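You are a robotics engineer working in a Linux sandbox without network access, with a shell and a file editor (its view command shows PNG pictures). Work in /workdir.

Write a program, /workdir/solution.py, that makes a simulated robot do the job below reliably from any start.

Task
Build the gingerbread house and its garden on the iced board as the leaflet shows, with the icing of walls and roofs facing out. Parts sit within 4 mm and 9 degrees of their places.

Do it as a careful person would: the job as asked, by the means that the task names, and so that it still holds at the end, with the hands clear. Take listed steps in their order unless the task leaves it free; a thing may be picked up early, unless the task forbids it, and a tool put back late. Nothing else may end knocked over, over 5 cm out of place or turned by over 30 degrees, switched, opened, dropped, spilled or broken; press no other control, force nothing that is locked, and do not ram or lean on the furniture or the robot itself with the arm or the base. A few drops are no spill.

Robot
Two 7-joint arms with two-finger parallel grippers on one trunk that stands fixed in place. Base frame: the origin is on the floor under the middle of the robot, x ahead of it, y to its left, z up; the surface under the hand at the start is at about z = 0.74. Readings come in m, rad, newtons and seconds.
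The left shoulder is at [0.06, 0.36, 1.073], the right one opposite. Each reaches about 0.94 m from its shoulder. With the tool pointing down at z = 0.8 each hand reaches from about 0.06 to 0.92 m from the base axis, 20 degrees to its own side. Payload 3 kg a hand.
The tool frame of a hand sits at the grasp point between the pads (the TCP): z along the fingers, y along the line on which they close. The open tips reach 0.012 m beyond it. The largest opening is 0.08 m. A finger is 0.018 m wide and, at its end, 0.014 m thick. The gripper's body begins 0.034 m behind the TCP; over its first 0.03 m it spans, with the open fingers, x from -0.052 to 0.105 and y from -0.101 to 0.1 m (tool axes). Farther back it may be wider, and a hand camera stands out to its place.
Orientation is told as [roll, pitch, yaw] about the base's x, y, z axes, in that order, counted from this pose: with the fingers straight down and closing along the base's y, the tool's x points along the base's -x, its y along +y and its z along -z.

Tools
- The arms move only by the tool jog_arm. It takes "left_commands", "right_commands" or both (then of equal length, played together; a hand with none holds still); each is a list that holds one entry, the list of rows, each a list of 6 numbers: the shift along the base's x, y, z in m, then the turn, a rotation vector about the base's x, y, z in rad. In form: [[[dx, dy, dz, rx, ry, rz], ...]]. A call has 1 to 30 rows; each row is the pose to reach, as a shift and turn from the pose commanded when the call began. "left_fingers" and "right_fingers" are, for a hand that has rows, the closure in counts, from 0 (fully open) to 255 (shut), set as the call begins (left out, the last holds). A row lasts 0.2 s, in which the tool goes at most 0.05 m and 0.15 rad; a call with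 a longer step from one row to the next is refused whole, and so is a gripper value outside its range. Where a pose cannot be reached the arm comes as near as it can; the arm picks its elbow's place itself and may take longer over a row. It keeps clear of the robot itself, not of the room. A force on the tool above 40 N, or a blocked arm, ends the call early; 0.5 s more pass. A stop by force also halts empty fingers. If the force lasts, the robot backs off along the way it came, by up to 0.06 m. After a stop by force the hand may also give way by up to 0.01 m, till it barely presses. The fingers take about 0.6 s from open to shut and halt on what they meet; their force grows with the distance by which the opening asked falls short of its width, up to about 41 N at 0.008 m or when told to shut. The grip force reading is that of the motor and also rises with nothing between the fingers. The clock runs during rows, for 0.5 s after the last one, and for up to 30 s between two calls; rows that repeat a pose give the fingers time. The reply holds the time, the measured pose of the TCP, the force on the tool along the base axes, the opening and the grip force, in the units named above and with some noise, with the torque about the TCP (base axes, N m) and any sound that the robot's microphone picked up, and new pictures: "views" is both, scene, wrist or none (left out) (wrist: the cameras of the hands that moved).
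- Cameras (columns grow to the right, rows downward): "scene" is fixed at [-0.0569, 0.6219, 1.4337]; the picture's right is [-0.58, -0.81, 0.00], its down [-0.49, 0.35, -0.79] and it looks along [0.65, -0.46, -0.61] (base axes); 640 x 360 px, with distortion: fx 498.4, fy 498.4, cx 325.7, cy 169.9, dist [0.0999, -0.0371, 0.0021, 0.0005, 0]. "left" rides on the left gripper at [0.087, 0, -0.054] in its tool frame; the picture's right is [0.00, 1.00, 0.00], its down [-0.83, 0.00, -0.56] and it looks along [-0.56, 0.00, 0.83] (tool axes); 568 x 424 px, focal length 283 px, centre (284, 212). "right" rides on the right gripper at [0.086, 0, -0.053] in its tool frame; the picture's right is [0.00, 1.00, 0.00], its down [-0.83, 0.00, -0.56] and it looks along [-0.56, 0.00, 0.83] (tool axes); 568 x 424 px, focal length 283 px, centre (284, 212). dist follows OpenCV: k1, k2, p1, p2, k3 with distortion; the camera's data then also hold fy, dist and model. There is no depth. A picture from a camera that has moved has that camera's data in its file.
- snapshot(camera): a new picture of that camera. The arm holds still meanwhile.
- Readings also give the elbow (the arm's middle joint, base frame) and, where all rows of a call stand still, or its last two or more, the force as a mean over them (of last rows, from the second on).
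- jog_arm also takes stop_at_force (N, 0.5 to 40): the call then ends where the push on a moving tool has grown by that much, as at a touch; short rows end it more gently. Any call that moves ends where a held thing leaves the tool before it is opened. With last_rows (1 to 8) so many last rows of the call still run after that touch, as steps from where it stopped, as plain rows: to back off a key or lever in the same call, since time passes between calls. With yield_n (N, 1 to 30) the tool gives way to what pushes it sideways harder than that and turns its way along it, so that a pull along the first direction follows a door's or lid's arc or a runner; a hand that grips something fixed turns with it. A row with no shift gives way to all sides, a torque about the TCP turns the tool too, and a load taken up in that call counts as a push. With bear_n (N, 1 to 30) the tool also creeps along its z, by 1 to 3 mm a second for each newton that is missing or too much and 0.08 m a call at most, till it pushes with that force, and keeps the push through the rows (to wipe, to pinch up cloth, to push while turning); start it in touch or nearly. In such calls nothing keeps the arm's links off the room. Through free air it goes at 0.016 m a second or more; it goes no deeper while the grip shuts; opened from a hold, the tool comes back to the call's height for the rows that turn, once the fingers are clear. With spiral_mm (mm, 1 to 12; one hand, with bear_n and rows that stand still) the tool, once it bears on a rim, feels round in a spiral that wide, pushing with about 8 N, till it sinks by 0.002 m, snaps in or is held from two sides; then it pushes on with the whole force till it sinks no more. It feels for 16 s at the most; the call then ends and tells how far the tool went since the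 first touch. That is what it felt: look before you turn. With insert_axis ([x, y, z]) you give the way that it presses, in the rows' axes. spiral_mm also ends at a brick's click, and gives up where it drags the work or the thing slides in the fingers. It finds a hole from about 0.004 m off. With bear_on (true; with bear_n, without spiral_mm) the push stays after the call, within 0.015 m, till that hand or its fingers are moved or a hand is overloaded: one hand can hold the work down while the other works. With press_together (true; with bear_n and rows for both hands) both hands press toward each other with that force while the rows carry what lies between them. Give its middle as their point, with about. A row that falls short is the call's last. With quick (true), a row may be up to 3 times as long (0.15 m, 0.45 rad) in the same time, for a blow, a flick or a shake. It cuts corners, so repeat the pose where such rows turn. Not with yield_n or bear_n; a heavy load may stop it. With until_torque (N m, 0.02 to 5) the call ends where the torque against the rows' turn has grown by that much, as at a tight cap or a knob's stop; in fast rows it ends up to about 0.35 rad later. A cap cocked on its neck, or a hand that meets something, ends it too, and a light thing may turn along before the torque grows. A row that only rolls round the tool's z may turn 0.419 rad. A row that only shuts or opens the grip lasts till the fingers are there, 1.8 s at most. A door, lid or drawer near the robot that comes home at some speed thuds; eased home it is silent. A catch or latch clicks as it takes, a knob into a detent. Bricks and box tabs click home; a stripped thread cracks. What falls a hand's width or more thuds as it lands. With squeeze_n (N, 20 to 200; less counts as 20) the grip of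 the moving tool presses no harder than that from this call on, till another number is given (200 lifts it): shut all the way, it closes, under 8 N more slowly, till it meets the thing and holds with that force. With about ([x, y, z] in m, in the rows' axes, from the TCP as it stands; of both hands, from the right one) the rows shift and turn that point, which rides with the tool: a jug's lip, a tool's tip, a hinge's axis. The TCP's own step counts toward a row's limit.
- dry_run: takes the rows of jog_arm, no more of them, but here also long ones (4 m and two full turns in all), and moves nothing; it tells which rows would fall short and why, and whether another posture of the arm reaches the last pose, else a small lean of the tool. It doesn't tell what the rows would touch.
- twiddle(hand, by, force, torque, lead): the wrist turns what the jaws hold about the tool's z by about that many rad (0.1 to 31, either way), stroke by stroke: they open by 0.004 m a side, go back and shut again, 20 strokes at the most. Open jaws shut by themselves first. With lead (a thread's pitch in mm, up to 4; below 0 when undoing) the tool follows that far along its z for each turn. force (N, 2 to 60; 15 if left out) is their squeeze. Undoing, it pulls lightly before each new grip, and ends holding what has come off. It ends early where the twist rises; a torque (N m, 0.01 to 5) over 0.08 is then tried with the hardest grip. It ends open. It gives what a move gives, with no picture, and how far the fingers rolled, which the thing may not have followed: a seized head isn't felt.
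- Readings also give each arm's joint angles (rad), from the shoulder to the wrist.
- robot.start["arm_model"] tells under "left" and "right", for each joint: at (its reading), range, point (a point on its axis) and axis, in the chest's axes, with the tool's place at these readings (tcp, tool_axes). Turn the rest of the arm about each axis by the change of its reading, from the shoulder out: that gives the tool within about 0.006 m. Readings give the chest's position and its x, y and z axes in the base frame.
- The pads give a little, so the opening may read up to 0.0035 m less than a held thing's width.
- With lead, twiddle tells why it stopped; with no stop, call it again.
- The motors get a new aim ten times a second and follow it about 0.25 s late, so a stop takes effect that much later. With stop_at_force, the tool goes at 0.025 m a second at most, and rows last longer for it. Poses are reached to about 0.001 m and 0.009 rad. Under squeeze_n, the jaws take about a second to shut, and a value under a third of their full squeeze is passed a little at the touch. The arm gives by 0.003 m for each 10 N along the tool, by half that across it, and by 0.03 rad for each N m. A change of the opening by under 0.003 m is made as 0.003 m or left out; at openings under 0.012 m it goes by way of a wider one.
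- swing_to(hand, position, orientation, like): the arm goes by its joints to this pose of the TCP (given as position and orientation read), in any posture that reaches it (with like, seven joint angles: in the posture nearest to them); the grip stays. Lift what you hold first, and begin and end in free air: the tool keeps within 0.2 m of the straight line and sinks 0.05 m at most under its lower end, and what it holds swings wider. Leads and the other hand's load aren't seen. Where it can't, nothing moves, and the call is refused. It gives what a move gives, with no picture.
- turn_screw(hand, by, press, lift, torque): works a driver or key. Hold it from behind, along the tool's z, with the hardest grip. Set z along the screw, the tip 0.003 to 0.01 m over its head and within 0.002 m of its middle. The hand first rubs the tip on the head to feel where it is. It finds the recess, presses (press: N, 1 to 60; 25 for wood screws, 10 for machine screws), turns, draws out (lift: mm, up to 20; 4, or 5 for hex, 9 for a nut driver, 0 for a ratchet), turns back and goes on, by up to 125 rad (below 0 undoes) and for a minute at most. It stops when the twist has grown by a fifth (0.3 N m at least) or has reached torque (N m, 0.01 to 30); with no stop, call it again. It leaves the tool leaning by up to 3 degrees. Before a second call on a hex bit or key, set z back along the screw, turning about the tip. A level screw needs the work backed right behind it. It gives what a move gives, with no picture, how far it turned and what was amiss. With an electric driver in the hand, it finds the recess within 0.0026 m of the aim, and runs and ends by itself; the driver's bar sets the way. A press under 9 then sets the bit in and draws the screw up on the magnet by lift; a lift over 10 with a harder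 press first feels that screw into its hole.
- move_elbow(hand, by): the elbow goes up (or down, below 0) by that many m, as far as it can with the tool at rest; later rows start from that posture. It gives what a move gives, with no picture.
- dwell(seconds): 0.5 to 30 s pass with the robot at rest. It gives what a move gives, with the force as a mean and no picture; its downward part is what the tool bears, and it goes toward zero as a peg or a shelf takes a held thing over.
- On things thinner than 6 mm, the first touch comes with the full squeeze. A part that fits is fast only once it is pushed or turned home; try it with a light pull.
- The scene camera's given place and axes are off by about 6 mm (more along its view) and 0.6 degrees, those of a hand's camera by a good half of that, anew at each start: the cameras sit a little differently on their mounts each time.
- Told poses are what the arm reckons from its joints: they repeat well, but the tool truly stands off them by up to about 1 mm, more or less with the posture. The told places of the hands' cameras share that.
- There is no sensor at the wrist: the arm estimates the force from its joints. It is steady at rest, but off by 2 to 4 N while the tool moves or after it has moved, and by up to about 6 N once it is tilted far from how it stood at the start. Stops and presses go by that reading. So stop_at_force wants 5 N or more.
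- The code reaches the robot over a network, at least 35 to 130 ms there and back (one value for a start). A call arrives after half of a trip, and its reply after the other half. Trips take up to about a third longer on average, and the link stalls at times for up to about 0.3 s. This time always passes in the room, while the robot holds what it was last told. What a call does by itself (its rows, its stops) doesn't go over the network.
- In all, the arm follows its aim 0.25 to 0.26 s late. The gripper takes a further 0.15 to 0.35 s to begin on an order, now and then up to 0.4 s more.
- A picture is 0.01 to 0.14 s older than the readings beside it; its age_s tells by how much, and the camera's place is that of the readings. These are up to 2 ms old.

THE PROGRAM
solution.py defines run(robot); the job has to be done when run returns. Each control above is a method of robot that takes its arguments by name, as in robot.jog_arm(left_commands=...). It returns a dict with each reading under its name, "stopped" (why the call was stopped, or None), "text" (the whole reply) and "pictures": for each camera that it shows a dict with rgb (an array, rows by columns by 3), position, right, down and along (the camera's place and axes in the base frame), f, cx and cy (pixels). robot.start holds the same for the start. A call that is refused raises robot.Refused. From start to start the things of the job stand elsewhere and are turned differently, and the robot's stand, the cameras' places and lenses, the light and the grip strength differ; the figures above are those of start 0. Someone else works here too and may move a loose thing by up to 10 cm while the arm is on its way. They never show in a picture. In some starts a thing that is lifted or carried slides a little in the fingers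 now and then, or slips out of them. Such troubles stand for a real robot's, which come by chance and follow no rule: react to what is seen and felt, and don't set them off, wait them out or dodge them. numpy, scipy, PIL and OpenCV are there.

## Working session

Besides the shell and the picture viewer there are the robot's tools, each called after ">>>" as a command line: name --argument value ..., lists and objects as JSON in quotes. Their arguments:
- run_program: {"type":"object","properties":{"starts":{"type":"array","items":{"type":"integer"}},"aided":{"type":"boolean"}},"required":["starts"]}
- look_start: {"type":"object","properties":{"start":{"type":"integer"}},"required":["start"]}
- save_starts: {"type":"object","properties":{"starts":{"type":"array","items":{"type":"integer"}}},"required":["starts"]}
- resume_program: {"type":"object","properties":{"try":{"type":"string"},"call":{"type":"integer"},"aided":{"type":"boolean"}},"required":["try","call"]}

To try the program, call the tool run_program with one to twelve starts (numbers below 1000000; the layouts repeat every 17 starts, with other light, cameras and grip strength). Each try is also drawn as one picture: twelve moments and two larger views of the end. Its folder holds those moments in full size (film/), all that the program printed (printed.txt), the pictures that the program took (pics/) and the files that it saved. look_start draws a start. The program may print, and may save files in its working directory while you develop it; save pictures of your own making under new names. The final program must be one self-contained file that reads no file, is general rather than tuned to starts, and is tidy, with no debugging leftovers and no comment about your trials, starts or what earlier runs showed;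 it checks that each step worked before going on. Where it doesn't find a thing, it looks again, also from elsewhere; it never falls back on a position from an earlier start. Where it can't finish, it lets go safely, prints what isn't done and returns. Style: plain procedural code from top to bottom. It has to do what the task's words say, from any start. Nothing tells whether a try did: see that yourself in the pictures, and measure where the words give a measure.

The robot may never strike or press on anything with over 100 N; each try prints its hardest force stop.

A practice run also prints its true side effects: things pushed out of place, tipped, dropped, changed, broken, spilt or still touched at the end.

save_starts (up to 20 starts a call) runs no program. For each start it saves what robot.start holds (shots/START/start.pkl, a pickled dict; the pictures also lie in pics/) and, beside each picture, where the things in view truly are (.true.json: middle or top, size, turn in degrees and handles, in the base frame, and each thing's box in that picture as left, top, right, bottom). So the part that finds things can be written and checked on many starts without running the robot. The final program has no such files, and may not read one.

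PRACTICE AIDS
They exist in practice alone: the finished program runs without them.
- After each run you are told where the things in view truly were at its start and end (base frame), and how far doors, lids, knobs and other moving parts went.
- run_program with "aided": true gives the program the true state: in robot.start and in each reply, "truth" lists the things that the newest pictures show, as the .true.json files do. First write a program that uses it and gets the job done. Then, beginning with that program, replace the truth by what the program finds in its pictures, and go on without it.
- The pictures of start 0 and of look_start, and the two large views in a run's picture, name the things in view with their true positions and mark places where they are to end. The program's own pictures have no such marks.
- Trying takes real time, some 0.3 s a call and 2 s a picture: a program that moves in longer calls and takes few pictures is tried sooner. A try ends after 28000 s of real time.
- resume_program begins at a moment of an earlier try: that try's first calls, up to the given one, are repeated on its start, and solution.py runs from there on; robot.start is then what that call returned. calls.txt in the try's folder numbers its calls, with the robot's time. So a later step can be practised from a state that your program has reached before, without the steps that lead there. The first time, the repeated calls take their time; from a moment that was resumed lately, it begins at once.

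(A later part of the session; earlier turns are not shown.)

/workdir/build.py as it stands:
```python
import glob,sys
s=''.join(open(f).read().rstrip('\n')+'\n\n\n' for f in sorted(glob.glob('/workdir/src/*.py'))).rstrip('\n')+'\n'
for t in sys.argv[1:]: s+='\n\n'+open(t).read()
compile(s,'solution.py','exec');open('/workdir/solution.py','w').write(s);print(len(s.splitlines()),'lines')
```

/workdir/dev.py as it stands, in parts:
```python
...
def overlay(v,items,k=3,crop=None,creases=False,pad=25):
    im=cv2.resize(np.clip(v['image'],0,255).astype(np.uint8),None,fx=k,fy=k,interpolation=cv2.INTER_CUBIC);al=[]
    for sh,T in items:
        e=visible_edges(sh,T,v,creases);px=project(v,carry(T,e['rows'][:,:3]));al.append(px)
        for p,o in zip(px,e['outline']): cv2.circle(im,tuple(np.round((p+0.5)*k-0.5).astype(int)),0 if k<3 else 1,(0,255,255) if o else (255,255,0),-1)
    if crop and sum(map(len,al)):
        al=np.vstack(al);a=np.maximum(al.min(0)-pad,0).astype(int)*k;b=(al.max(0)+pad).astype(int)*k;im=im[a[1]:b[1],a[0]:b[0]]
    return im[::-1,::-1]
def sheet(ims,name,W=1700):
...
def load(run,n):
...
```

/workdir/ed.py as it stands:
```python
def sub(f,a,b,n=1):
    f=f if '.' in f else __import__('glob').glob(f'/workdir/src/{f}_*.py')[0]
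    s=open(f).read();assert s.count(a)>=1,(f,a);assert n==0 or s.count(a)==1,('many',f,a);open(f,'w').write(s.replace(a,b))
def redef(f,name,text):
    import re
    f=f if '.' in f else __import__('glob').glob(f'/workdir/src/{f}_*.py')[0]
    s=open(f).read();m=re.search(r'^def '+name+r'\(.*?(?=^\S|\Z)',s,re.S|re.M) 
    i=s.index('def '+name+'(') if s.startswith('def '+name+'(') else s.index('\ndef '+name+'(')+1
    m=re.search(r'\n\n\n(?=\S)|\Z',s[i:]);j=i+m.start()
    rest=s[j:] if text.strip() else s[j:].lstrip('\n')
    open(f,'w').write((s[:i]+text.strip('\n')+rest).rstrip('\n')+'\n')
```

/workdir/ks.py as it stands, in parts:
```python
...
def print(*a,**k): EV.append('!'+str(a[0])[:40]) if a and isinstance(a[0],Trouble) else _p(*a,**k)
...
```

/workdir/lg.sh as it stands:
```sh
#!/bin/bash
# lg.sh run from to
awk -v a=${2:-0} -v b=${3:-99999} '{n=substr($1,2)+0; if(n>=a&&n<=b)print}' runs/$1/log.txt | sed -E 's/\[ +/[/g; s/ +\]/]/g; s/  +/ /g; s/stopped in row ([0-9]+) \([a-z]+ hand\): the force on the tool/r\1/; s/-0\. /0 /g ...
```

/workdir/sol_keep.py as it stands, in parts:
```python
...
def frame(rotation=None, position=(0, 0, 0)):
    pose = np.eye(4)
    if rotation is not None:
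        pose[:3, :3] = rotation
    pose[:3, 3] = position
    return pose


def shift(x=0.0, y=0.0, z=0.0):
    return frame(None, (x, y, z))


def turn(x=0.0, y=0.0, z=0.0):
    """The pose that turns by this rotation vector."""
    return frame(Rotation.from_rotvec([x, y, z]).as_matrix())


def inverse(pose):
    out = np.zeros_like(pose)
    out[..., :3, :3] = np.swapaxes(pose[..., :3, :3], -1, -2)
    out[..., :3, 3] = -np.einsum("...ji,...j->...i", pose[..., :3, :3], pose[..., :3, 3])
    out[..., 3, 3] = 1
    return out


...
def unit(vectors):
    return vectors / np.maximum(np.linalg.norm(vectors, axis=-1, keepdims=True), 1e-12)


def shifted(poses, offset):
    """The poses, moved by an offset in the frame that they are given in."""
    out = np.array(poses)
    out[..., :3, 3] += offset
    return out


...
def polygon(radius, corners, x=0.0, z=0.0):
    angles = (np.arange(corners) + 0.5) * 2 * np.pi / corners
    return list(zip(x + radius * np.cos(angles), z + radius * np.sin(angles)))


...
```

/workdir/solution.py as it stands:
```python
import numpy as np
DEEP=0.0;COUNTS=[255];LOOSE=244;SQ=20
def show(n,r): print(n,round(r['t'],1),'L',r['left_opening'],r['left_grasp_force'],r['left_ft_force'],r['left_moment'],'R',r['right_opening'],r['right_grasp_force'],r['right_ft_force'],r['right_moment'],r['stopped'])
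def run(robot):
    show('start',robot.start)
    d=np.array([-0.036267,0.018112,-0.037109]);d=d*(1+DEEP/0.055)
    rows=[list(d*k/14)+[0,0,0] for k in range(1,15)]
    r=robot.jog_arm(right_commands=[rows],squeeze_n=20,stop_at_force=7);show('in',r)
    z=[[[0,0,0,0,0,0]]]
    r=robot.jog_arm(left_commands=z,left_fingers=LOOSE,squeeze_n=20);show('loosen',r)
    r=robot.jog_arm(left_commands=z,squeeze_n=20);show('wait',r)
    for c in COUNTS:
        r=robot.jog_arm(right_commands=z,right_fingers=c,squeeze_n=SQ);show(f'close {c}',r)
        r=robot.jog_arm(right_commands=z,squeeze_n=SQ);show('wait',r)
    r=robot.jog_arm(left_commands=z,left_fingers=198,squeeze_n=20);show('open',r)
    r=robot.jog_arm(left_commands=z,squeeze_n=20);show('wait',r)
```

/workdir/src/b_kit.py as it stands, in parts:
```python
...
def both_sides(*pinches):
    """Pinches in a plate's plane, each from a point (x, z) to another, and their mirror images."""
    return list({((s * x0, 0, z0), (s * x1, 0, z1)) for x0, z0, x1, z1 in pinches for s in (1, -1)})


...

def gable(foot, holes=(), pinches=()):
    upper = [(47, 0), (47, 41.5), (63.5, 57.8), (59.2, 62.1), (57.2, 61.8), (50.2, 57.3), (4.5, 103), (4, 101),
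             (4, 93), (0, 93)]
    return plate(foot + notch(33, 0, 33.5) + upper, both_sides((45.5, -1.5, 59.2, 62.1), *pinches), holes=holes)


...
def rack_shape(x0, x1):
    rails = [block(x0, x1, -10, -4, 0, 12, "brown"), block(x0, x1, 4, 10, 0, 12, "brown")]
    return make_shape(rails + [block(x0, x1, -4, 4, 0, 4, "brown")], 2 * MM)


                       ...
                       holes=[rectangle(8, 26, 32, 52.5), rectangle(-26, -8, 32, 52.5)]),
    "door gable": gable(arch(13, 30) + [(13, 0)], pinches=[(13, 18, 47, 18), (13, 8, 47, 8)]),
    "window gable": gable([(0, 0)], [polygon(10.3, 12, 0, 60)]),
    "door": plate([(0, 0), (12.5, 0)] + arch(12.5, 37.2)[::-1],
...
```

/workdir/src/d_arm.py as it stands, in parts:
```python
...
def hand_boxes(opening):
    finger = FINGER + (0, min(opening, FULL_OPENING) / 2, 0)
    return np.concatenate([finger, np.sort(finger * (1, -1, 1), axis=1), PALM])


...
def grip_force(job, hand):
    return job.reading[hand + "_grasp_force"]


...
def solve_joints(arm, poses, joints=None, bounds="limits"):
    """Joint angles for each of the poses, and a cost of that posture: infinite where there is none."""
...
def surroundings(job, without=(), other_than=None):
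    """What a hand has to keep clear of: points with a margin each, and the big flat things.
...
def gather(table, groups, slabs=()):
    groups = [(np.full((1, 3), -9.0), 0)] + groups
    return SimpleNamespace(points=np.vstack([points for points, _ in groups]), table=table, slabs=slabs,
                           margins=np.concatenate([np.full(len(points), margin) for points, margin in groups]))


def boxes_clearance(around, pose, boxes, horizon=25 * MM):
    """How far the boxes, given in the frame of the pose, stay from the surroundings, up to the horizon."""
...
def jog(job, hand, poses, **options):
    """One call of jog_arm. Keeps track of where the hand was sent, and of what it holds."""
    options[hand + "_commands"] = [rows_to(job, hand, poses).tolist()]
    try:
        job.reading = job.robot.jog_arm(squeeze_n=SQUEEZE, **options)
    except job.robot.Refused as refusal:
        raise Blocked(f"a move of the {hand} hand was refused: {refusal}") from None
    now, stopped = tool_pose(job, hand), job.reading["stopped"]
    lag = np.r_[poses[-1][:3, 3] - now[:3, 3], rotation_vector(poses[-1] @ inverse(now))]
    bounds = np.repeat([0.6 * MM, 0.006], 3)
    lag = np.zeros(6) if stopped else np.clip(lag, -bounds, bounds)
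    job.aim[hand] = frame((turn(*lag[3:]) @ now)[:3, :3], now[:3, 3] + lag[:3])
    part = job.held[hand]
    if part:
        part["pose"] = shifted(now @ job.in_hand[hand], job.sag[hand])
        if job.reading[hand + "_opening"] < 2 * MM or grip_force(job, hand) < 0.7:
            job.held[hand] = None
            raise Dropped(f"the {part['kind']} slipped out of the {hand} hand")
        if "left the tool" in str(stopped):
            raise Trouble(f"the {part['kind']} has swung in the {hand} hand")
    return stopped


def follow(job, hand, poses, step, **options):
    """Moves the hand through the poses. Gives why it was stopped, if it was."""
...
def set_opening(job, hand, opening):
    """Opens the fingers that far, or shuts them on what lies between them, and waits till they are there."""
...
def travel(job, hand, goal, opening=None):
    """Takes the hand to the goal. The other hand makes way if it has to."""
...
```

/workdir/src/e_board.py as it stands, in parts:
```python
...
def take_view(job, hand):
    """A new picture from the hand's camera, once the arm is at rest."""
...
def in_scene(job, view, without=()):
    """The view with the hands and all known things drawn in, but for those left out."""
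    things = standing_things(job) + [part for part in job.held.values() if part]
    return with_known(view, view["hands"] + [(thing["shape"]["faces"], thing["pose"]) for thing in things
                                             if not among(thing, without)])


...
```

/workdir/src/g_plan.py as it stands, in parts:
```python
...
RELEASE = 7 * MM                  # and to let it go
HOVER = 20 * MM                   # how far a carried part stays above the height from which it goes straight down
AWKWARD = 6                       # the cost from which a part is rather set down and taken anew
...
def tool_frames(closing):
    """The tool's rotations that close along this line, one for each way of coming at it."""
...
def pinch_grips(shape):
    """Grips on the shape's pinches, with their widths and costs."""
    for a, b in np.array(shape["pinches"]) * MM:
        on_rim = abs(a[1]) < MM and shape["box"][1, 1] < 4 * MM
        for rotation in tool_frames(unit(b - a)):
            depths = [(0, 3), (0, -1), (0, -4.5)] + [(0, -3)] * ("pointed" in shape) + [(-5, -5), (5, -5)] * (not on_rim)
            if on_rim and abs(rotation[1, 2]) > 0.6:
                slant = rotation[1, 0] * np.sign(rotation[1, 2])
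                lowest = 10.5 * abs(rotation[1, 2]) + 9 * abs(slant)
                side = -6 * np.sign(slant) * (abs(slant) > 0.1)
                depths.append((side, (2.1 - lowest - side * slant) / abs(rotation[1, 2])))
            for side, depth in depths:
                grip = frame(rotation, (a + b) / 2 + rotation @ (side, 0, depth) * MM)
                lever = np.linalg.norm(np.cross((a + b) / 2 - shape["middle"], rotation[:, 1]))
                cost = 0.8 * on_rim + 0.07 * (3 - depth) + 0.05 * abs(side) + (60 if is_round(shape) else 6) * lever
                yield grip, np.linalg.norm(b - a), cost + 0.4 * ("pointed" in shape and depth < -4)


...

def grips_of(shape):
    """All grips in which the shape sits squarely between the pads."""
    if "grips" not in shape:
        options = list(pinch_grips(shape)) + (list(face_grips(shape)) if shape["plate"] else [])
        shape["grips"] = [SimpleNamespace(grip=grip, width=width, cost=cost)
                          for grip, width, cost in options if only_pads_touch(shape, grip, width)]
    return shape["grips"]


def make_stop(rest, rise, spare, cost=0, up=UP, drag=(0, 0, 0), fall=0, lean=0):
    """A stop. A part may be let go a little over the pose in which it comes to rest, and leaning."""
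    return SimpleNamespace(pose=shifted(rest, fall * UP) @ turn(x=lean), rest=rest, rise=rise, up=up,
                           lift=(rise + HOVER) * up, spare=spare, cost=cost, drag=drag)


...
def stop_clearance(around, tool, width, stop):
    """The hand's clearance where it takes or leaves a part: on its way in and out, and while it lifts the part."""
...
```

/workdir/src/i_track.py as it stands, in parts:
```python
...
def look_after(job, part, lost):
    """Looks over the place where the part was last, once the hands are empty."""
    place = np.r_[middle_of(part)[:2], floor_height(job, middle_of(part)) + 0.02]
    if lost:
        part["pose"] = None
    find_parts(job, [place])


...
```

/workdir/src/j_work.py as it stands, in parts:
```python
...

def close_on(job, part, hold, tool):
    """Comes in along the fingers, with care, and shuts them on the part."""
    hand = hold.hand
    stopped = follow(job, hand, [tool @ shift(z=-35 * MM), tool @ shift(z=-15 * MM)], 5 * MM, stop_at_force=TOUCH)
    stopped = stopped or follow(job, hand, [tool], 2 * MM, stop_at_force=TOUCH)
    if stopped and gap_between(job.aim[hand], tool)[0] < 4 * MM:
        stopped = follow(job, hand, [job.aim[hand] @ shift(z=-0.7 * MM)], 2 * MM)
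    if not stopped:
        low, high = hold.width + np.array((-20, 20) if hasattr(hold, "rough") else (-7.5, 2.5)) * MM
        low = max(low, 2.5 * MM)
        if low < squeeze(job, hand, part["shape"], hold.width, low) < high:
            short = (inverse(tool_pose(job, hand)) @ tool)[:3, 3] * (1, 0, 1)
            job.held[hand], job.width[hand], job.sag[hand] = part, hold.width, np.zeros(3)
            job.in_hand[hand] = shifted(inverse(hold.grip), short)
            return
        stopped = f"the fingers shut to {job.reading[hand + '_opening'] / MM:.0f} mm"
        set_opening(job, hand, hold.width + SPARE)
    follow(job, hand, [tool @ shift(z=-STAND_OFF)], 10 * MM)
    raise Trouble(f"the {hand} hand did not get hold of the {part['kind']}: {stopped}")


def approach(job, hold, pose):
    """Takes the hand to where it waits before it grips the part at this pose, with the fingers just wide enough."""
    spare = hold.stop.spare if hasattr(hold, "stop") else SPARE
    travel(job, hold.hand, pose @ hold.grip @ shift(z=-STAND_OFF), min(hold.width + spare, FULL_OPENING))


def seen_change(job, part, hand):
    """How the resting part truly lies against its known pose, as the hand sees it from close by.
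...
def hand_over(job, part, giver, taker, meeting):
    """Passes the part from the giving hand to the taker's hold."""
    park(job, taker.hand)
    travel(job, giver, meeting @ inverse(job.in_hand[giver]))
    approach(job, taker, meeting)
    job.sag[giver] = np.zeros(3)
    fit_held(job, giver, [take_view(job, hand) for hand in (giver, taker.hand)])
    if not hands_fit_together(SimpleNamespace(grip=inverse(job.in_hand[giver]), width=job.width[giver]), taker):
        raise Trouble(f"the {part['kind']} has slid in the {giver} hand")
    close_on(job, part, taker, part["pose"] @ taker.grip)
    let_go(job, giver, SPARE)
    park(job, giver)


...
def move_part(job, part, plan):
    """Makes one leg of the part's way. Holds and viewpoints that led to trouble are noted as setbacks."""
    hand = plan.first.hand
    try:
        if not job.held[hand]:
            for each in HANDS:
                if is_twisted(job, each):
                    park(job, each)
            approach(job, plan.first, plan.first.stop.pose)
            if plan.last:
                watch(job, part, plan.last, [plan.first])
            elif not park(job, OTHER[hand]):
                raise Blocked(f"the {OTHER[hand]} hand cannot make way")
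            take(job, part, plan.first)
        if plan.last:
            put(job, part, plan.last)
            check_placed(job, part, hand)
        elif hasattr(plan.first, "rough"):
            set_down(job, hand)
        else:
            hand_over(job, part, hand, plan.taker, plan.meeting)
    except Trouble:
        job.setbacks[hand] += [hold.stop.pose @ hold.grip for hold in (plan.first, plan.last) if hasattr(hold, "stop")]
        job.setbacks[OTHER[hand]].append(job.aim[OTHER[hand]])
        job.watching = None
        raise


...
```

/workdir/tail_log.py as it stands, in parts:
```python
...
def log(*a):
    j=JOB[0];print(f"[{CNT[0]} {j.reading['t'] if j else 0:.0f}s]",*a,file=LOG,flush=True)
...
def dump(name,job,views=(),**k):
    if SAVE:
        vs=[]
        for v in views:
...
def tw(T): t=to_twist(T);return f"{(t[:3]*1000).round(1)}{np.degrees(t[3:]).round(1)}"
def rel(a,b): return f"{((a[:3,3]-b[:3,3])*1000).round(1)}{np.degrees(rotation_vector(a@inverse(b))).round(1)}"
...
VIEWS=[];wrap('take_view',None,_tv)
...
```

```bash
cd /workdir; cat > tail_resume.py <<'E'
import pickle
def new_job(robot):
    d=pickle.load(open('/workdir/runs/'+DUMP,'rb'))
    job=SimpleNamespace(robot=robot,random=np.random.default_rng(1),watching=None,overview=[],doubts=[],**{k:d[k] for k in('reading','table','in_hand','width','mount','balance','lens','arms','aim','setbacks','offset','bias','sag')})
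    job.parts=[dict(kind=k,shape=SHAPES[k],pose=T) for k,T in d['parts']];job.held={h:job.parts[i[0]] if i else None for h,i in d['held'].items()}
    job.board=dict(shape=BOARD,pose=d['board']);job.leaflet=dict(shape=LEAFLET,pose=d['leaflet'],margin=3*MM);job.fixtures=[job.leaflet,job.board]
    for T,b in d['racks']: job.fixtures.append(dict(shape=rack_shape(b[0,0]/MM,b[1,0]/MM),pose=T))
    return job
def survey(job): pass
E
python - <<'E'
from ed import *
sub('j','''    close_on(job, part, taker, part["pose"] @ taker.grip)
''','''    close_on(job, part, taker, part["pose"] @ taker.grip)
''')
sub('j','''    if not stopped:
        low, high = hold.width''','''    if not stopped:
        if job.held[OTHER[hand]] is part:
            ease_grip(job, OTHER[hand])
        low, high = hold.width''')
sub('j','''def close_on(''','''def ease_grip(job, hand):
    """Lets a hand hold its part lightly, for the squeezes of two hands add up."""
    if grip_force(job, hand) > 14:
        set_opening(job, hand, job.reading[hand + "_opening"] - 0.9 * MM)


def close_on(''')
E
cat > x_gab.py <<'E'
DUMP='029_start139/d0269_plan.pkl';ONLY=3;CAP=420
_sq=squeeze
def squeeze(job,hand,shape,width,least):
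    return set_opening(job,hand,0) if width>0.06 else _sq(job,hand,shape,width,least)
E
ls runs/029_start139/d0269*; python build.py x_gab.py tail_resume.py tail_log.py
```

```text
runs/029_start139/d0269_near.pkl
runs/029_start139/d0269_plan.pkl
2985 lines
```

>>> resume_program --try "runs/029_start139" --call 269 --aided true

```text
start 139: the program ran to its end; ended at 649 s after 43 calls; force stops 0; side effects: none; picture: runs/034_start139/film.png
truly, at the start (base frame, m): gingerbread side wall middle [0.78, 0.245, 0.781], turned -90.0 degrees; gingerbread side wall middle [0.78, -0.245, 0.781], turned -90.0 degrees; gingerbread door gable middle [0.855, 0.245, 0.796], turned -90.0 degrees; gingerbread window gable middle [0.855, -0.245, 0.796], turned -90.0 degrees; gingerbread roof middle [0.579, 0.332, 0.75], turned 1.0 degrees; gingerbread roof middle [0.649, -0.55, 0.75], turned 121.0 degrees; gingerbread ridge middle [0.71, 0.245, 0.763], turned -90.0 degrees; gingerbread chimney middle [0.917, 0.288, 0.76], turned 94.0 degrees; gingerbread door middle [0.64, -0.41, 0.769], turned -90.0 degrees; tall fir foot middle [0.78, 0.385, 0.788], turned -90.0 degrees; tall fir tip middle [0.855, 0.385, 0.79], turned -90.0 degrees; short fir foot middle [0.78, -0.385, 0.776], turned -90.0 degrees; short fir tip middle [0.855, -0.385, 0.777], turned -90.0 degrees; gingerbread fence middle [0.71, -0.22, 0.764], turned -90.0 degrees; gingerbread fence middle [0.71, -0.33, 0.764], turned -90.0 degrees; gumdrop middle [0.687, 0.438, 0.752], turned 65.0 degrees
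truly, at the end (base frame, m): gingerbread side wall middle [0.76, 0.032, 0.791], turned 180.0 degrees; gingerbread side wall middle [0.76, -0.033, 0.791], turned 0.0 degrees; gingerbread door gable middle [0.855, 0.245, 0.796], turned -90.0 degrees; gingerbread window gable middle [0.815, -0.242, 0.755], turned -91.0 degrees; gingerbread roof middle [0.579, 0.332, 0.75], turned 1.0 degrees; gingerbread roof middle [0.649, -0.55, 0.75], turned 121.0 degrees; gingerbread ridge middle [0.71, 0.245, 0.763], turned -90.0 degrees; gingerbread chimney middle [0.917, 0.288, 0.76], turned 94.0 degrees; gingerbread door middle [0.64, -0.41, 0.769], turned -90.0 degrees; tall fir foot middle [0.78, 0.385, 0.788], turned -90.0 degrees; tall fir tip middle [0.855, 0.385, 0.79], turned -90.0 degrees; short fir foot middle [0.78, -0.385, 0.776], turned -90.0 degrees; short fir tip middle [0.855, -0.385, 0.777], turned -90.0 degrees; gingerbread fence middle [0.71, -0.22, 0.764], turned -90.0 degrees; gingerbread fence middle [0.71, -0.33, 0.764], turned -90.0 degrees; gumdrop middle [0.687, 0.438, 0.752], turned 65.0 degrees
the right hand did not get hold of the window gable: the fingers shut to 56 mm
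43 calls 104s real 33s cpu 354MB
```

```bash
cd /workdir; ./lg.sh 034_start139 0 100 200 | grep -v END
```

```text
[0 546s] STEP rear gable
[0 546s] PLAN window gable 2s None
[0 546s] try without ['fence'] False
[0 546s] try without ['fence', 'fence'] False
[0 546s] try without ['fence', 'fence', 'short fir foot'] False
[0 546s] try without ['fence', 'fence', 'short fir foot', 'short fir tip'] False
[0 546s] try without ['fence', 'fence', 'short fir foot', 'short fir tip', 'red gumdrop'] False
[0 546s] PLAN window gable 9s r w65 p[56 10 30] z[0.05 -0.25 -0.97] c4.2 g1.0 s0.0 > MEET l w65 p[-52 -11 30] z[-0.06 -0.72 -0.69] c2.3[0.68 -0.07 0.98]
[4 571s] grip s0.69 c1.0 n194 stay/5 [0.1 -0.3 -0.3][0.1 0.1 -0.] TRUE[0.2 0.7 1.6] y-90 tilt90
[11 584s] TROUBLE the right hand did not get hold of the window gable: the fingers shut to 56 mm s0.69 n194
[43 649s] REVIEW window gable [4.6 0 -2.6][-0.8 3.4 -1.1] s0.67
[43 649s] NEAR [0.81 -0.24 0.76] 6s missing [] 0
[43 649s] CAP
```

```bash
cd /workdir; export OMP_NUM_THREADS=1 OPENBLAS_NUM_THREADS=1; cat > t74.py <<'E'
from dev import *
ims=[]
for run,n,ks in (('029_start139','0269_near',(1,5,6)),('029_start139','0273_grip',(0,)),('034_start139','0011_trouble',(1,))):
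    job,vs,d=load(run,n)
    job2,_,_=load('029_start139','0269_plan');p=[p for p in job2.parts if p['kind']=='window gable'][0]
    for k in ks:
        if k<len(vs): ims.append(overlay(in_scene(job2,vs[k],[p]),[(p['shape'],p['pose'])],3,True,pad=40))
sheet(ims,'a',1750)
E
python t74.py
```

```text
(no output)
```

View /workdir/pics/a.png

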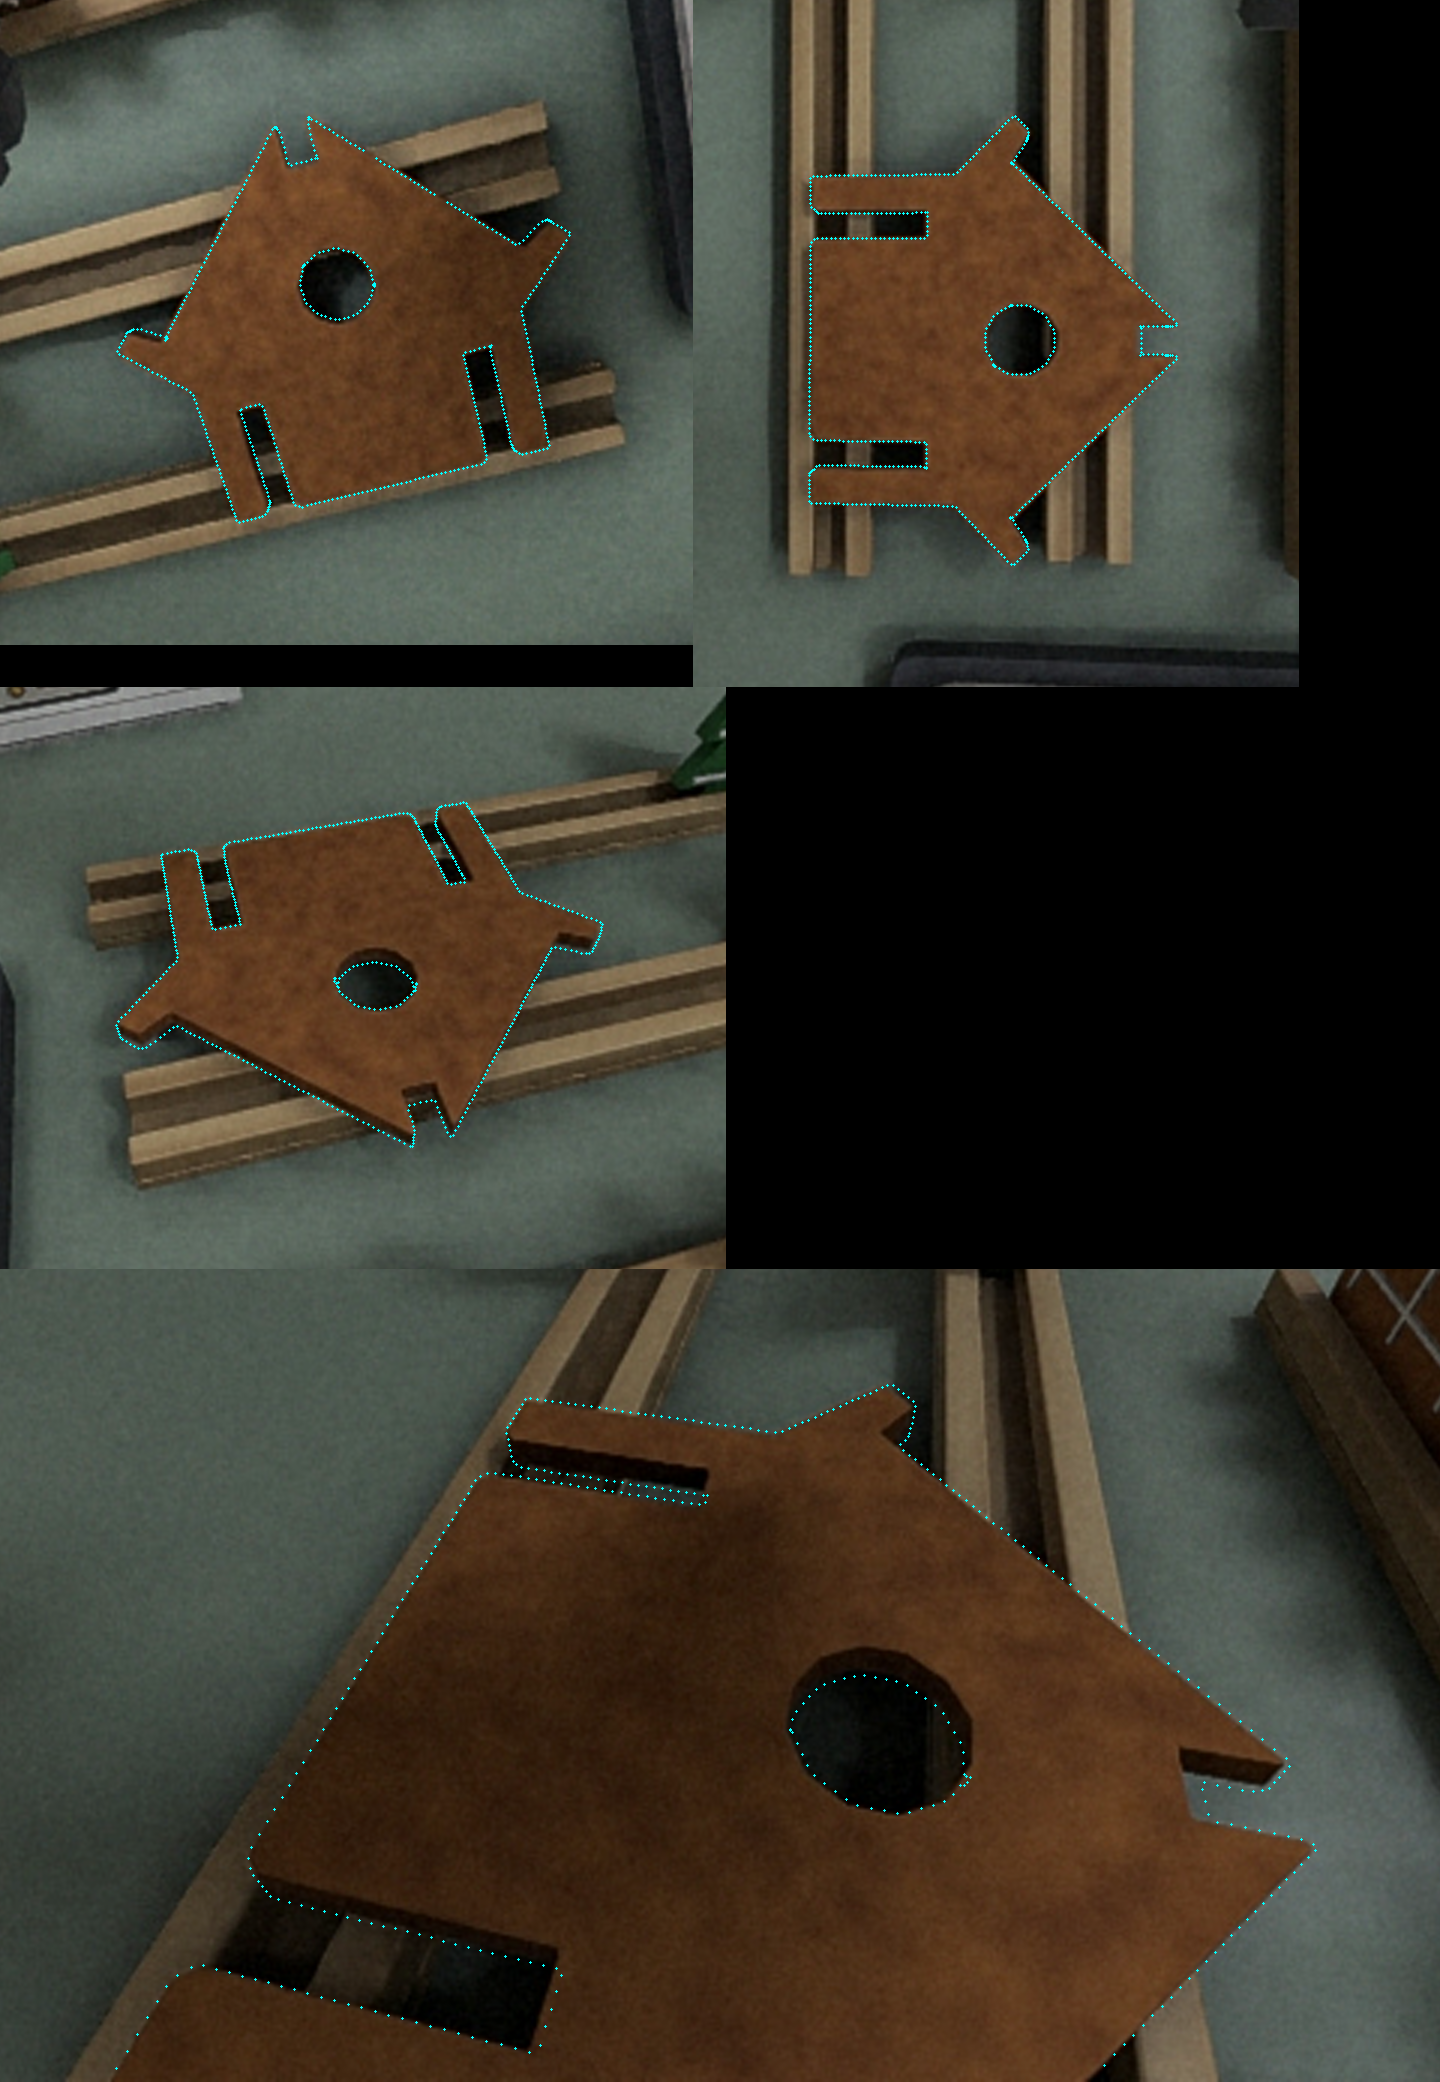

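```bash
cd /workdir; cat > x_gab.py <<'E'
DUMP='029_start139/d0269_plan.pkl';ONLY=3;CAP=420
def build(job):
    part=[p for p in job.parts if p['kind']=='window gable'][0];hand='right'
    def tr(): return [(t['centre'],t['yaw'],t['tilt']) for t in job.reading.get('truth') or [] if 'window' in t['name']]
    for a,b,theta,depth,under in ((0,50.5,45,2,3.5),(69.5,103,45,2,3.5),(0,50.5,30,1.5,3.5)):
        a,b=np.array([0,0,a])*MM,np.array([0,0,b])*MM;w=np.linalg.norm(b-a);best=[]
        for R in tool_frames(unit(b-a)):
            if abs(abs(R[1,2])-np.cos(theta*DEG))<0.01:
                s=np.sign(R[1,2]);corner=np.array([9*np.sign(R[1,0])*s,0,10.5])*MM
                g=frame(R,(a+b)/2+np.array([0,s*depth*MM,0])-R@corner);T=part['pose']@g
                if T[2,2]<0:
                    c=solve_joints(job.arms[hand],T[None])[1][0];cl=stop_clearance(surroundings(job,[part]),T,w,make_stop(part['pose'],10*MM,5*MM))
                    if np.isfinite(c) and cl>0: best.append((c+T[0,2]*-1,g,cl))
        if not best: log('none',a,b,theta);continue
        c,g,cl=min(best,key=lambda x:x[0]);T=part['pose']@g
        log('try',a,b,theta,c,cl,T[:3,2])
        travel(job,hand,T@shift(z=-STAND_OFF),w+5*MM)
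        ch=seen_change(job,part,hand);part['pose']=ch@part['pose'];T=part['pose']@g;log('seen',tw(ch),tr(),job.reading[hand+'_opening'])
        st=follow(job,hand,[shifted(T,15*MM*UP)],5*MM,stop_at_force=TOUCH) or follow(job,hand,[T],1.5*MM,stop_at_force=TOUCH)
        log('in',st,rel(job.aim[hand],T),job.reading[hand+'_ft_force']);take_view(job,hand);dump('x',job,VIEWS[-1:])
        set_opening(job,hand,w-under*MM);log('closed',job.reading[hand+'_opening'],grip_force(job,hand))
        if grip_force(job,hand)<4: set_opening(job,hand,w-(under+3.2)*MM);log('closed',job.reading[hand+'_opening'],grip_force(job,hand))
        A=job.aim[hand]
        for P,s in ((shifted(A,0.04*UP),5*MM),(shifted(A,np.array([-0.06,0,0.05]))@turn(z=0.2),30*MM),(shifted(A,0.04*UP),30*MM),(shifted(A,1*MM*UP),3*MM)):
            st=follow(job,hand,[P],s);take_view(job,hand);dump('x',job,VIEWS[-1:]);log('moved',st,job.reading[hand+'_opening'],grip_force(job,hand),tr())
        set_opening(job,hand,w+5*MM);follow(job,hand,[shifted(A,0.05*UP)],5*MM)
        look_after(job,part,False);log('after',tr())
E
python - <<'E'
s=open('/workdir/x_gab.py').read()
E
python build.py x_gab.py tail_resume.py tail_log.py
```

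```text
3008 lines
```

>>> resume_program --try "runs/029_start139" --call 269 --aided true

```text
start 139: the program ran to its end; ended at 748 s after 103 calls; force stops 0; side effects: none; picture: runs/035_start139/film.png
truly, at the start (base frame, m): gingerbread side wall middle [0.78, 0.245, 0.781], turned -90.0 degrees; gingerbread side wall middle [0.78, -0.245, 0.781], turned -90.0 degrees; gingerbread door gable middle [0.855, 0.245, 0.796], turned -90.0 degrees; gingerbread window gable middle [0.855, -0.245, 0.796], turned -90.0 degrees; gingerbread roof middle [0.579, 0.332, 0.75], turned 1.0 degrees; gingerbread roof middle [0.649, -0.55, 0.75], turned 121.0 degrees; gingerbread ridge middle [0.71, 0.245, 0.763], turned -90.0 degrees; gingerbread chimney middle [0.917, 0.288, 0.76], turned 94.0 degrees; gingerbread door middle [0.64, -0.41, 0.769], turned -90.0 degrees; tall fir foot middle [0.78, 0.385, 0.788], turned -90.0 degrees; tall fir tip middle [0.855, 0.385, 0.79], turned -90.0 degrees; short fir foot middle [0.78, -0.385, 0.776], turned -90.0 degrees; short fir tip middle [0.855, -0.385, 0.777], turned -90.0 degrees; gingerbread fence middle [0.71, -0.22, 0.764], turned -90.0 degrees; gingerbread fence middle [0.71, -0.33, 0.764], turned -90.0 degrees; gumdrop middle [0.687, 0.438, 0.752], turned 65.0 degrees
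truly, at the end (base frame, m): gingerbread side wall middle [0.76, 0.032, 0.791], turned 180.0 degrees; gingerbread side wall middle [0.76, -0.033, 0.791], turned 0.0 degrees; gingerbread door gable middle [0.855, 0.245, 0.796], turned -90.0 degrees; gingerbread window gable middle [0.811, -0.24, 0.755], turned -91.0 degrees; gingerbread roof middle [0.579, 0.332, 0.75], turned 1.0 degrees; gingerbread roof middle [0.649, -0.55, 0.75], turned 121.0 degrees; gingerbread ridge middle [0.71, 0.245, 0.763], turned -90.0 degrees; gingerbread chimney middle [0.917, 0.288, 0.76], turned 94.0 degrees; gingerbread door middle [0.64, -0.41, 0.769], turned -90.0 degrees; tall fir foot middle [0.78, 0.385, 0.788], turned -90.0 degrees; tall fir tip middle [0.855, 0.385, 0.79], turned -90.0 degrees; short fir foot middle [0.78, -0.385, 0.776], turned -90.0 degrees; short fir tip middle [0.855, -0.385, 0.777], turned -90.0 degrees; gingerbread fence middle [0.71, -0.22, 0.764], turned -90.0 degrees; gingerbread fence middle [0.71, -0.33, 0.764], turned -90.0 degrees; gumdrop middle [0.687, 0.438, 0.752], turned 65.0 degrees
Not done: rear gable, front gable, door, left roof, right roof, ridge, chimney, tall fir foot, short fir foot, tall fir tip, short fir tip, left red gumdrop, right red gumdrop, left yellow gumdrop, right yellow gumdrop, left fence, right fence
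103 calls 145s real 19s cpu 262MB
```

```bash
cd /workdir; r=$(ls runs | tail -1); ./lg.sh $r 0 1000 220 | grep -v END
```

```text
[0 546s] try [0. 0. 0.] [0. 0. 0.05] 45 0.46376325178507244 0.0007856075325981836 [0. 0.71 -0.71]
[4 551s] seen [0 2.2 0.8][0. 0. -0.1] [([0.808, -0.243, 0.755], -90.0, 90)] 0.055
[6 557s] in None [0. 0. 0.9][0. 0 0.] [-0.5, -1.9, 4.3]
[9 560s] closed 0.0488 6.1
[11 563s] moved None 0.0486 6.2 [([0.81, -0.241, 0.792], -90.0, 89)]
[13 565s] moved None 0.0486 5.7 [([0.749, -0.238, 0.806], -98.0, 81)]
[15 567s] moved None 0.0488 6.1 [([0.81, -0.241, 0.793], -90.0, 90)]
[17 572s] moved None 0.0486 5.3 [([0.81, -0.242, 0.754], -90.0, 90)]
[51 639s] NEAR [0.81 -0.24 0.76] 3s missing [] 0
[51 639s] after [([0.809, -0.241, 0.755], -90.0, 90)]
[51 639s] none [0. 0. 0.07] [0. 0. 0.1] 45
[51 639s] try [0. 0. 0.] [0. 0. 0.05] 30 0.18088158145596064 0.0014868669581260495 [0. 0.5 -0.87]
[55 648s] seen [-6.1 -2.5 6.][-0.3 0.5 0.] [([0.809, -0.241, 0.755], -90.0, 90)] 0.0556
[57 651s] STOP right r11 changed by as mu F [-0.5, -1.5, 0.1] at [0.836, -0.2384, 0.7682]
[57 654s] in r11 changed by as much as was asked; the commanded pose now lies on the row's line, as far along as the tool got [0.9 0.3 3.][0. -0.1 0.2] [-0.5, -1.5, 0.1]
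[59 656s] closed 0.0479 5.7
[61 660s] moved None 0.0479 5.1 [([0.811, -0.239, 0.793], -90.0, 90)]
[63 662s] moved None 0.0477 4.5 [([0.75, -0.235, 0.806], -100.0, 84)]
[65 664s] moved None 0.0479 5.0 [([0.811, -0.24, 0.793], -90.0, 90)]
[67 668s] moved None 0.0479 4.8 [([0.811, -0.24, 0.755], -90.0, 90)]
[101 738s] REVIEW window gable [1.9 0.8 1.][0.2 -0.6 -0.6] s0.74
[101 738s] NEAR [0.81 -0.24 0.76] 5s missing [] 0
[101 738s] after [([0.811, -0.24, 0.755], -91.0, 90)]
```

```bash
cd /workdir; export OMP_NUM_THREADS=1 OPENBLAS_NUM_THREADS=1; cat > e23.py <<'E'
from ed import *
sub('b','''def gable(foot, holes=(), pinches=()):
''','''def gable(foot, pinches, holes=()):
    """A gable is too wide for the hand. Lying flat, it is pinched with one finger in its doorway or window."""
''')
sub('b','both_sides((45.5, -1.5, 59.2, 62.1), *pinches), holes=holes)','both_sides(*pinches), holes=holes)')
sub('b','pinches=[(13, 18, 47, 18), (13, 8, 47, 8)]),','[(13, 18, 47, 18), (13, 28, 47, 28), (0, 39.4, 0, 103)]),')
sub('b','gable([(0, 0)], [polygon(10.3, 12, 0, 60)])','gable([(0, 0)], [(0, 0, 0, 51.3), (0, 68.7, 0, 103)], [polygon(10.3, 12, 0, 60)])')
sub('g','''HOVER = 20''','''SNUG = 5 * MM                     # but no more than this with one finger in a hole
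HOVER = 20''')
sub('g','''                side = -6 * np.sign(slant) * (abs(slant) > 0.1)
                depths.append((side, (2.1 - lowest - side * slant) / abs(rotation[1, 2])))
''','''                for side in {-aside * np.sign(slant) * (abs(slant) > 0.1) for aside in (6, 9 if abs(slant) > 0.6 else 6)}:
                    depths.append((side, (2.1 - lowest - side * slant) / abs(rotation[1, 2])))
''')
sub('g','''def grips_of(''','''def free_opening(shape, grip, width, spare):
    """How wide the fingers open around a grip: by that spare, unless the back of one would meet the part."""
    own = gather(-1, [(shape["skin"], 0)])
    wide, snug = [boxes_clearance(own, grip, hand_boxes(width + each), MM) for each in (spare, SNUG)]
    return min(width + (SNUG if wide < snug - 0.3 * MM else spare), FULL_OPENING)


def grips_of(''')
sub('j','''def approach(job, hold, pose):''','''def approach(job, part, hold, pose):''')
sub('j','''    spare = hold.stop.spare if hasattr(hold, "stop") else SPARE
    travel(job, hold.hand, pose @ hold.grip @ shift(z=-STAND_OFF), min(hold.width + spare, FULL_OPENING))
''','''    opening = free_opening(part["shape"], hold.grip, hold.width, hold.stop.spare if hasattr(hold, "stop") else SPARE)
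    travel(job, hold.hand, pose @ hold.grip @ shift(z=-STAND_OFF), opening)
''')
sub('j','approach(job, taker, meeting)','approach(job, part, taker, meeting)')
sub('j','approach(job, plan.first, plan.first.stop.pose)','approach(job, part, plan.first, plan.first.stop.pose)')
sub('j','''        set_opening(job, hand, hold.width + SPARE)
''','''        set_opening(job, hand, free_opening(part["shape"], hold.grip, hold.width, SPARE))
''')
sub('j','''    job.held[hand] = None
    set_opening(job, hand, job.width[hand] + spare)
''','''    shape, job.held[hand] = job.held[hand]["shape"], None
    set_opening(job, hand, free_opening(shape, inverse(job.in_hand[hand]), job.width[hand], spare))
''')
E
python e23.py; cat > t75.py <<'E'
from dev import *
from collections import Counter
for k,sh in SHAPES.items():
    t=time.time();G=grips_of(sh)
    c=Counter((round(g.width*1e3,1),round((free_opening(sh,g.grip,g.width,SPARE)-g.width)*1e3),round((free_opening(sh,g.grip,g.width,RELEASE)-g.width)*1e3)) for g in G)
    print(k,len(G),dict(c),f'{time.time()-t:.1f}s')
for k in ('window gable','door gable'):
  for g in grips_of(SHAPES[k]):
    if g.width>0.01 and g.grip[1,2]>0.5 and g.grip[:3,1].sum()>0 and abs(g.grip[2,1])>.9: print(k,round(g.width*1e3,1),(g.grip[:3,3]*1e3).round(1),g.grip[:3,2].round(2),round(g.cost,2))
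E
python t75.py; cat ks.py
```

```text
side wall 2612 {(np.float64(74.0), 6, 6): 834, (6.0, 12, 7): 1778} 2.1s
door gable 1727 {(np.float64(34.0), 12, 7): 184, (np.float64(34.0), 5, 7): 84, (np.float64(63.6), 12, 7): 40, (6.0, 12, 7): 1419} 1.5s
window gable 1550 {(6.0, 12, 7): 1550} 1.2s
door 1778 {(np.float64(25.0), 12, 7): 806, (np.float64(49.7), 12, 7): 180, (6.0, 12, 7): 792} 1.0s
roof 422 {(np.float64(21.0), 12, 7): 134, (np.float64(62.0), 12, 7): 288} 0.8s
ridge 1958 {(np.float64(38.0), 12, 7): 476, (np.float64(33.0), 12, 7): 80, (6.0, 12, 7): 1402} 1.4s
chimney 970 {(np.float64(26.0), 12, 7): 264, (np.float64(27.4), 12, 7): 186, (np.float64(22.0), 12, 7): 94, (np.float64(23.4), 12, 7): 186, (np.float64(39.7), 12, 7): 240} 0.7s
tall fir foot 1766 {(np.float64(58.0), 12, 7): 180, (np.float64(48.0), 12, 7): 132, (np.float64(37.0), 12, 7): 154, (np.float64(30.0), 12, 7): 144, (6.0, 12, 7): 1156} 1.2s
short fir foot 1442 {(np.float64(50.0), 12, 7): 188, (np.float64(41.4), 12, 7): 146, (np.float64(32.0), 12, 7): 92, (np.float64(30.0), 12, 7): 80, (6.0, 12, 7): 936} 1.0s
tall fir tip 1596 {(np.float64(58.0), 12, 7): 175, (np.float64(48.0), 12, 7): 130, (np.float64(37.0), 12, 7): 156, (6.0, 12, 7): 1135} 1.1s
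short fir tip 1338 {(np.float64(50.0), 12, 7): 186, (np.float64(41.4), 12, 7): 128, (np.float64(32.0), 12, 7): 92, (6.0, 12, 7): 932} 0.9s
red gumdrop 720 {(np.float64(17.2), 12, 7): 720} 0.5s
yellow gumdrop 720 {(np.float64(17.2), 12, 7): 720} 0.5s
fence 2103 {(np.float64(74.0), 6, 6): 360, (np.float64(40.0), 12, 7): 587, (6.0, 12, 7): 1156} 1.4s
door gable 63.6 [ -3.2 -11.7  71.2] [ 0.71  0.71 -0.  ] 2.05
door gable 63.6 [  1.  -11.7  71.2] [ 0.71  0.71 -0.  ] 1.99
door gable 63.6 [  0.3 -11.5  71.2] [ 0.5   0.87 -0.  ] 2.0
door gable 63.6 [ 0.   3.  71.2] [ 0.  1. -0.] 0.8
door gable 63.6 [-0.  -1.  71.2] [ 0.  1. -0.] 1.08
door gable 63.6 [-0.  -4.5 71.2] [ 0.  1. -0.] 1.33
door gable 63.6 [-0.  -8.4 71.2] [ 0.  1. -0.] 1.6
door gable 63.6 [ -0.3 -11.5  71.2] [-0.5   0.87  0.  ] 2.0
door gable 63.6 [ -1.  -11.7  71.2] [-0.71  0.71  0.  ] 1.99
door gable 63.6 [  3.2 -11.7  71.2] [-0.71  0.71  0.  ] 2.05
# kinematic drop test: python ks.py first last [kinds]
exec(open('/workdir/dev.py').read())
import sys,os,traceback
V=int(os.environ.get('V',0))
BASES=['014_start0','014_start9','014_start14','014_start22','014_start36','018_start104','019_start122','019_start126','019_start124','019_start134']+os.environ.get('B','').split()
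class Fake:
    Refused=KeyError
    def __init__(s,job): s.job=job;s.cmd=dict(job.aim);s.w=dict.fromkeys(HANDS,0);s.r=dict(job.reading,stopped=None);s.t=0
    def setp(s,h,T,J):
        s.r[h+'_position']=T[:3,3]-s.job.bias[h];s.r[h+'_orientation']=Rotation.from_matrix(T[:3,:3]@FINGERS_DOWN).as_euler('xyz');s.r[h+'_joint angles']=J
    def jog_arm(s,**k):
        h='left' if 'left_commands' in k else 'right';c=s.cmd[h];J=np.array(s.r[h+'_joint angles']);rows=np.array(k[h+'_commands'][0]);s.t+=.2*len(rows)+.7
        for r in rows[np.unique(np.linspace(len(rows)-1,0,max(1,int(np.linalg.norm(rows[-1]*(30,30,30,4,4,4))))).astype(int))]:
            T=frame((turn(*r[3:])@c)[:3,:3],c[:3,3]+r[:3]);J2,cost=solve_joints(s.job.arms[h],T[None],J[None],'ranges')
            if not np.isfinite(cost[0]): break
            J=J2[0];s.cmd[h]=T;s.setp(h,T,J)
        if h+'_fingers' in k: s.r[h+'_opening']=max(.08*(1-k[h+'_fingers']/255),s.w[h]);s.r[h+'_grasp_force']=5
        return dict(s.r)
    def dry_run(s,**k): return dict(text='')
    def swing_to(s,hand,like,**k): s.r[hand+'_joint angles']=like;return dict(s.r)
def take_view(job,hand): job.robot.t+=1;return {}
def in_scene(job,v,w=()): return v
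def on_board(job,v): return dict(sag=np.zeros(3))
def tracked_fit(job,shape,pose,*a): return SimpleNamespace(pose=pose,sureness=1,evidence=100,colour=1)
def glance_over(*a): pass
def is_hidden(*a): return False
def look_after(job,part,lost):
    if lost:
        T=part['pose'];rests=RESTS[1:3] if part['shape']['plate'] or part['kind']=='roof' else RESTS
        part['pose']=settled(job,part['shape'],settle(job,part,middle_of(part)[:2],job.random,T[:3,:3]))
def find_parts(job,p): pass
EV=[]
def wrap(name,before=None,after=None):
    f=globals()[name]
    def g(*a,**k):
        if before: before(*a,**k)
        r=f(*a,**k)
        if after: after(r,*a,**k)
        return r
    globals()[name]=g
wrap('close_on',lambda job,part,hold,tool:job.robot.w.__setitem__(hold.hand,hold.width))
wrap('let_go',lambda job,hand,*a:job.robot.w.__setitem__(hand,0))
def _m(job,part,P):
    EV.append(('' if part is PART[0] else part['kind']+':')+P.first.hand[0]+f'{P.first.width*1e3:.0f}'+('>put' if P.last and floor_height(job,P.last.stop.pose[:3,3])>job.table else '>rest' if P.last else '>rough' if hasattr(P.first,'rough') else '>meet')+(f"(g{min(h.gap for h in(P.first,P.last) if hasattr(h,'gap'))*1e3:.0f})" if hasattr(P.first,'gap') else ''))
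    if V: print(desc(P.first) if hasattr(P.first,'stop') else '',P.last and desc(P.last))
wrap('move_part',_m)
wrap('push',lambda *a:EV.append('push'));wrap('set_down',lambda *a:EV.append('setdown'))
_p=print
def print(*a,**k): EV.append('!'+str(a[0])[:40]) if a and isinstance(a[0],Trouble) else _p(*a,**k)
PART=[None]
def settle(job,part,xy,rng,R0=None):
    sh=part['shape'];P=np.vstack([carry(t['pose'],t['shape']['skin']) for t in standing_things(job) if t is not part]);H=np.full((400,400),job.table,np.float32)
    ij=np.rint((P[:,:2]-xy)/.002+200).astype(int);ok=((ij>=0)&(ij<400)).all(1);np.maximum.at(H,tuple(ij[ok].T),P[ok,2]);H=cv2.dilate(H,np.ones((2,2),np.uint8))
    S=sh['skin'][::3]-sh['middle'];R=(turn(z=rng.uniform(0,6.28))@RESTS[rng.choice([1,2] if sh['plate'] or part['kind']=='roof' else 6)])[:3,:3];R=R if R0 is None else R0;xy0=xy;xy=xy.copy()
    def z(R,xy):
        p=S@R.T;ij=np.clip(np.rint((p[:,:2]+xy-xy0)/.002+200).astype(int),0,399);return (H[tuple(ij.T)]-p[:,2]).max()
    b=z(R,xy)
    for sc in np.geomspace(.3,.005,500):
        R2=turn(*rng.normal(0,sc,2),0)[:3,:3]@R;xy2=xy+rng.normal(0,sc*.004,2);c=z(R2,xy2)
        if c<b-2e-5: R,b,xy=R2,c,xy2
    return frame(R,np.r_[xy,b])@shift(*-sh['middle'])
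def setup(seed,kinds=None):
    rng=np.random.default_rng(seed);base=BASES[rng.integers(len(BASES))]
    job,_,d=load(base,os.path.basename(sorted(glob.glob(f'runs/{base}/d*_plan.pkl'))[0])[1:-4]);job.setbacks={h:[] for h in HANDS}
    n=rng.choice([i for i,s in enumerate(STEPS) if not kinds or any(k in s['kind'] for k in kinds)])
    for i,st in enumerate(STEPS):
        goal=job.board['pose']@st['pose']
        part=min([p for p in job.parts if p['kind']==st['kind'] and 'done' not in p],key=lambda p:np.linalg.norm((p['pose']-goal)[:3,3]-(0,np.sign(st['pose'][1,3]),0)))
        if i==n: break
        part['pose']=goal;part['done']=1
    if not os.environ.get('NODROP'):
        xy=part['pose'][:2,3]+rng.uniform(0,1)*(goal-part['pose'])[:2,3]+rng.normal(0,.03,2);part['pose']=settled(job,part['shape'],settle(job,part,xy,rng))
    job.robot=Fake(job);PART[0]=part
    return job,part,st,base
if __name__=='__main__':
  seeds=range(int(sys.argv[1]),int(sys.argv[2])) if sys.argv[1].isdigit() else map(int,sys.argv[2].split(','))
  for seed in seeds:
    job,part,st,base=setup(seed,sys.argv[3].split(',') if len(sys.argv)>3 else None);EV.clear();t=time.time();m=carry(inverse(job.board['pose']),middle_of(part))*1e3
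    tilt=np.degrees(np.arccos(min(1,np.abs(part['pose'][2,:3]).max())))
    for leg in range(8):
        if st['name'] in done_steps(job): break
        try: work_on(job,st)
        except Stuck as e: EV.append('STUCK');break
        except Trouble as e: EV.append('!'+str(e)[:40])
        except Exception: _p(traceback.format_exc());break
    _p(seed,base[9:],'OK  ' if st['name'] in done_steps(job) else 'FAIL',st['name'],m.round().astype(int),f't{tilt:.0f}',*EV,f'{time.time()-t:.0f}s',flush=True)
```

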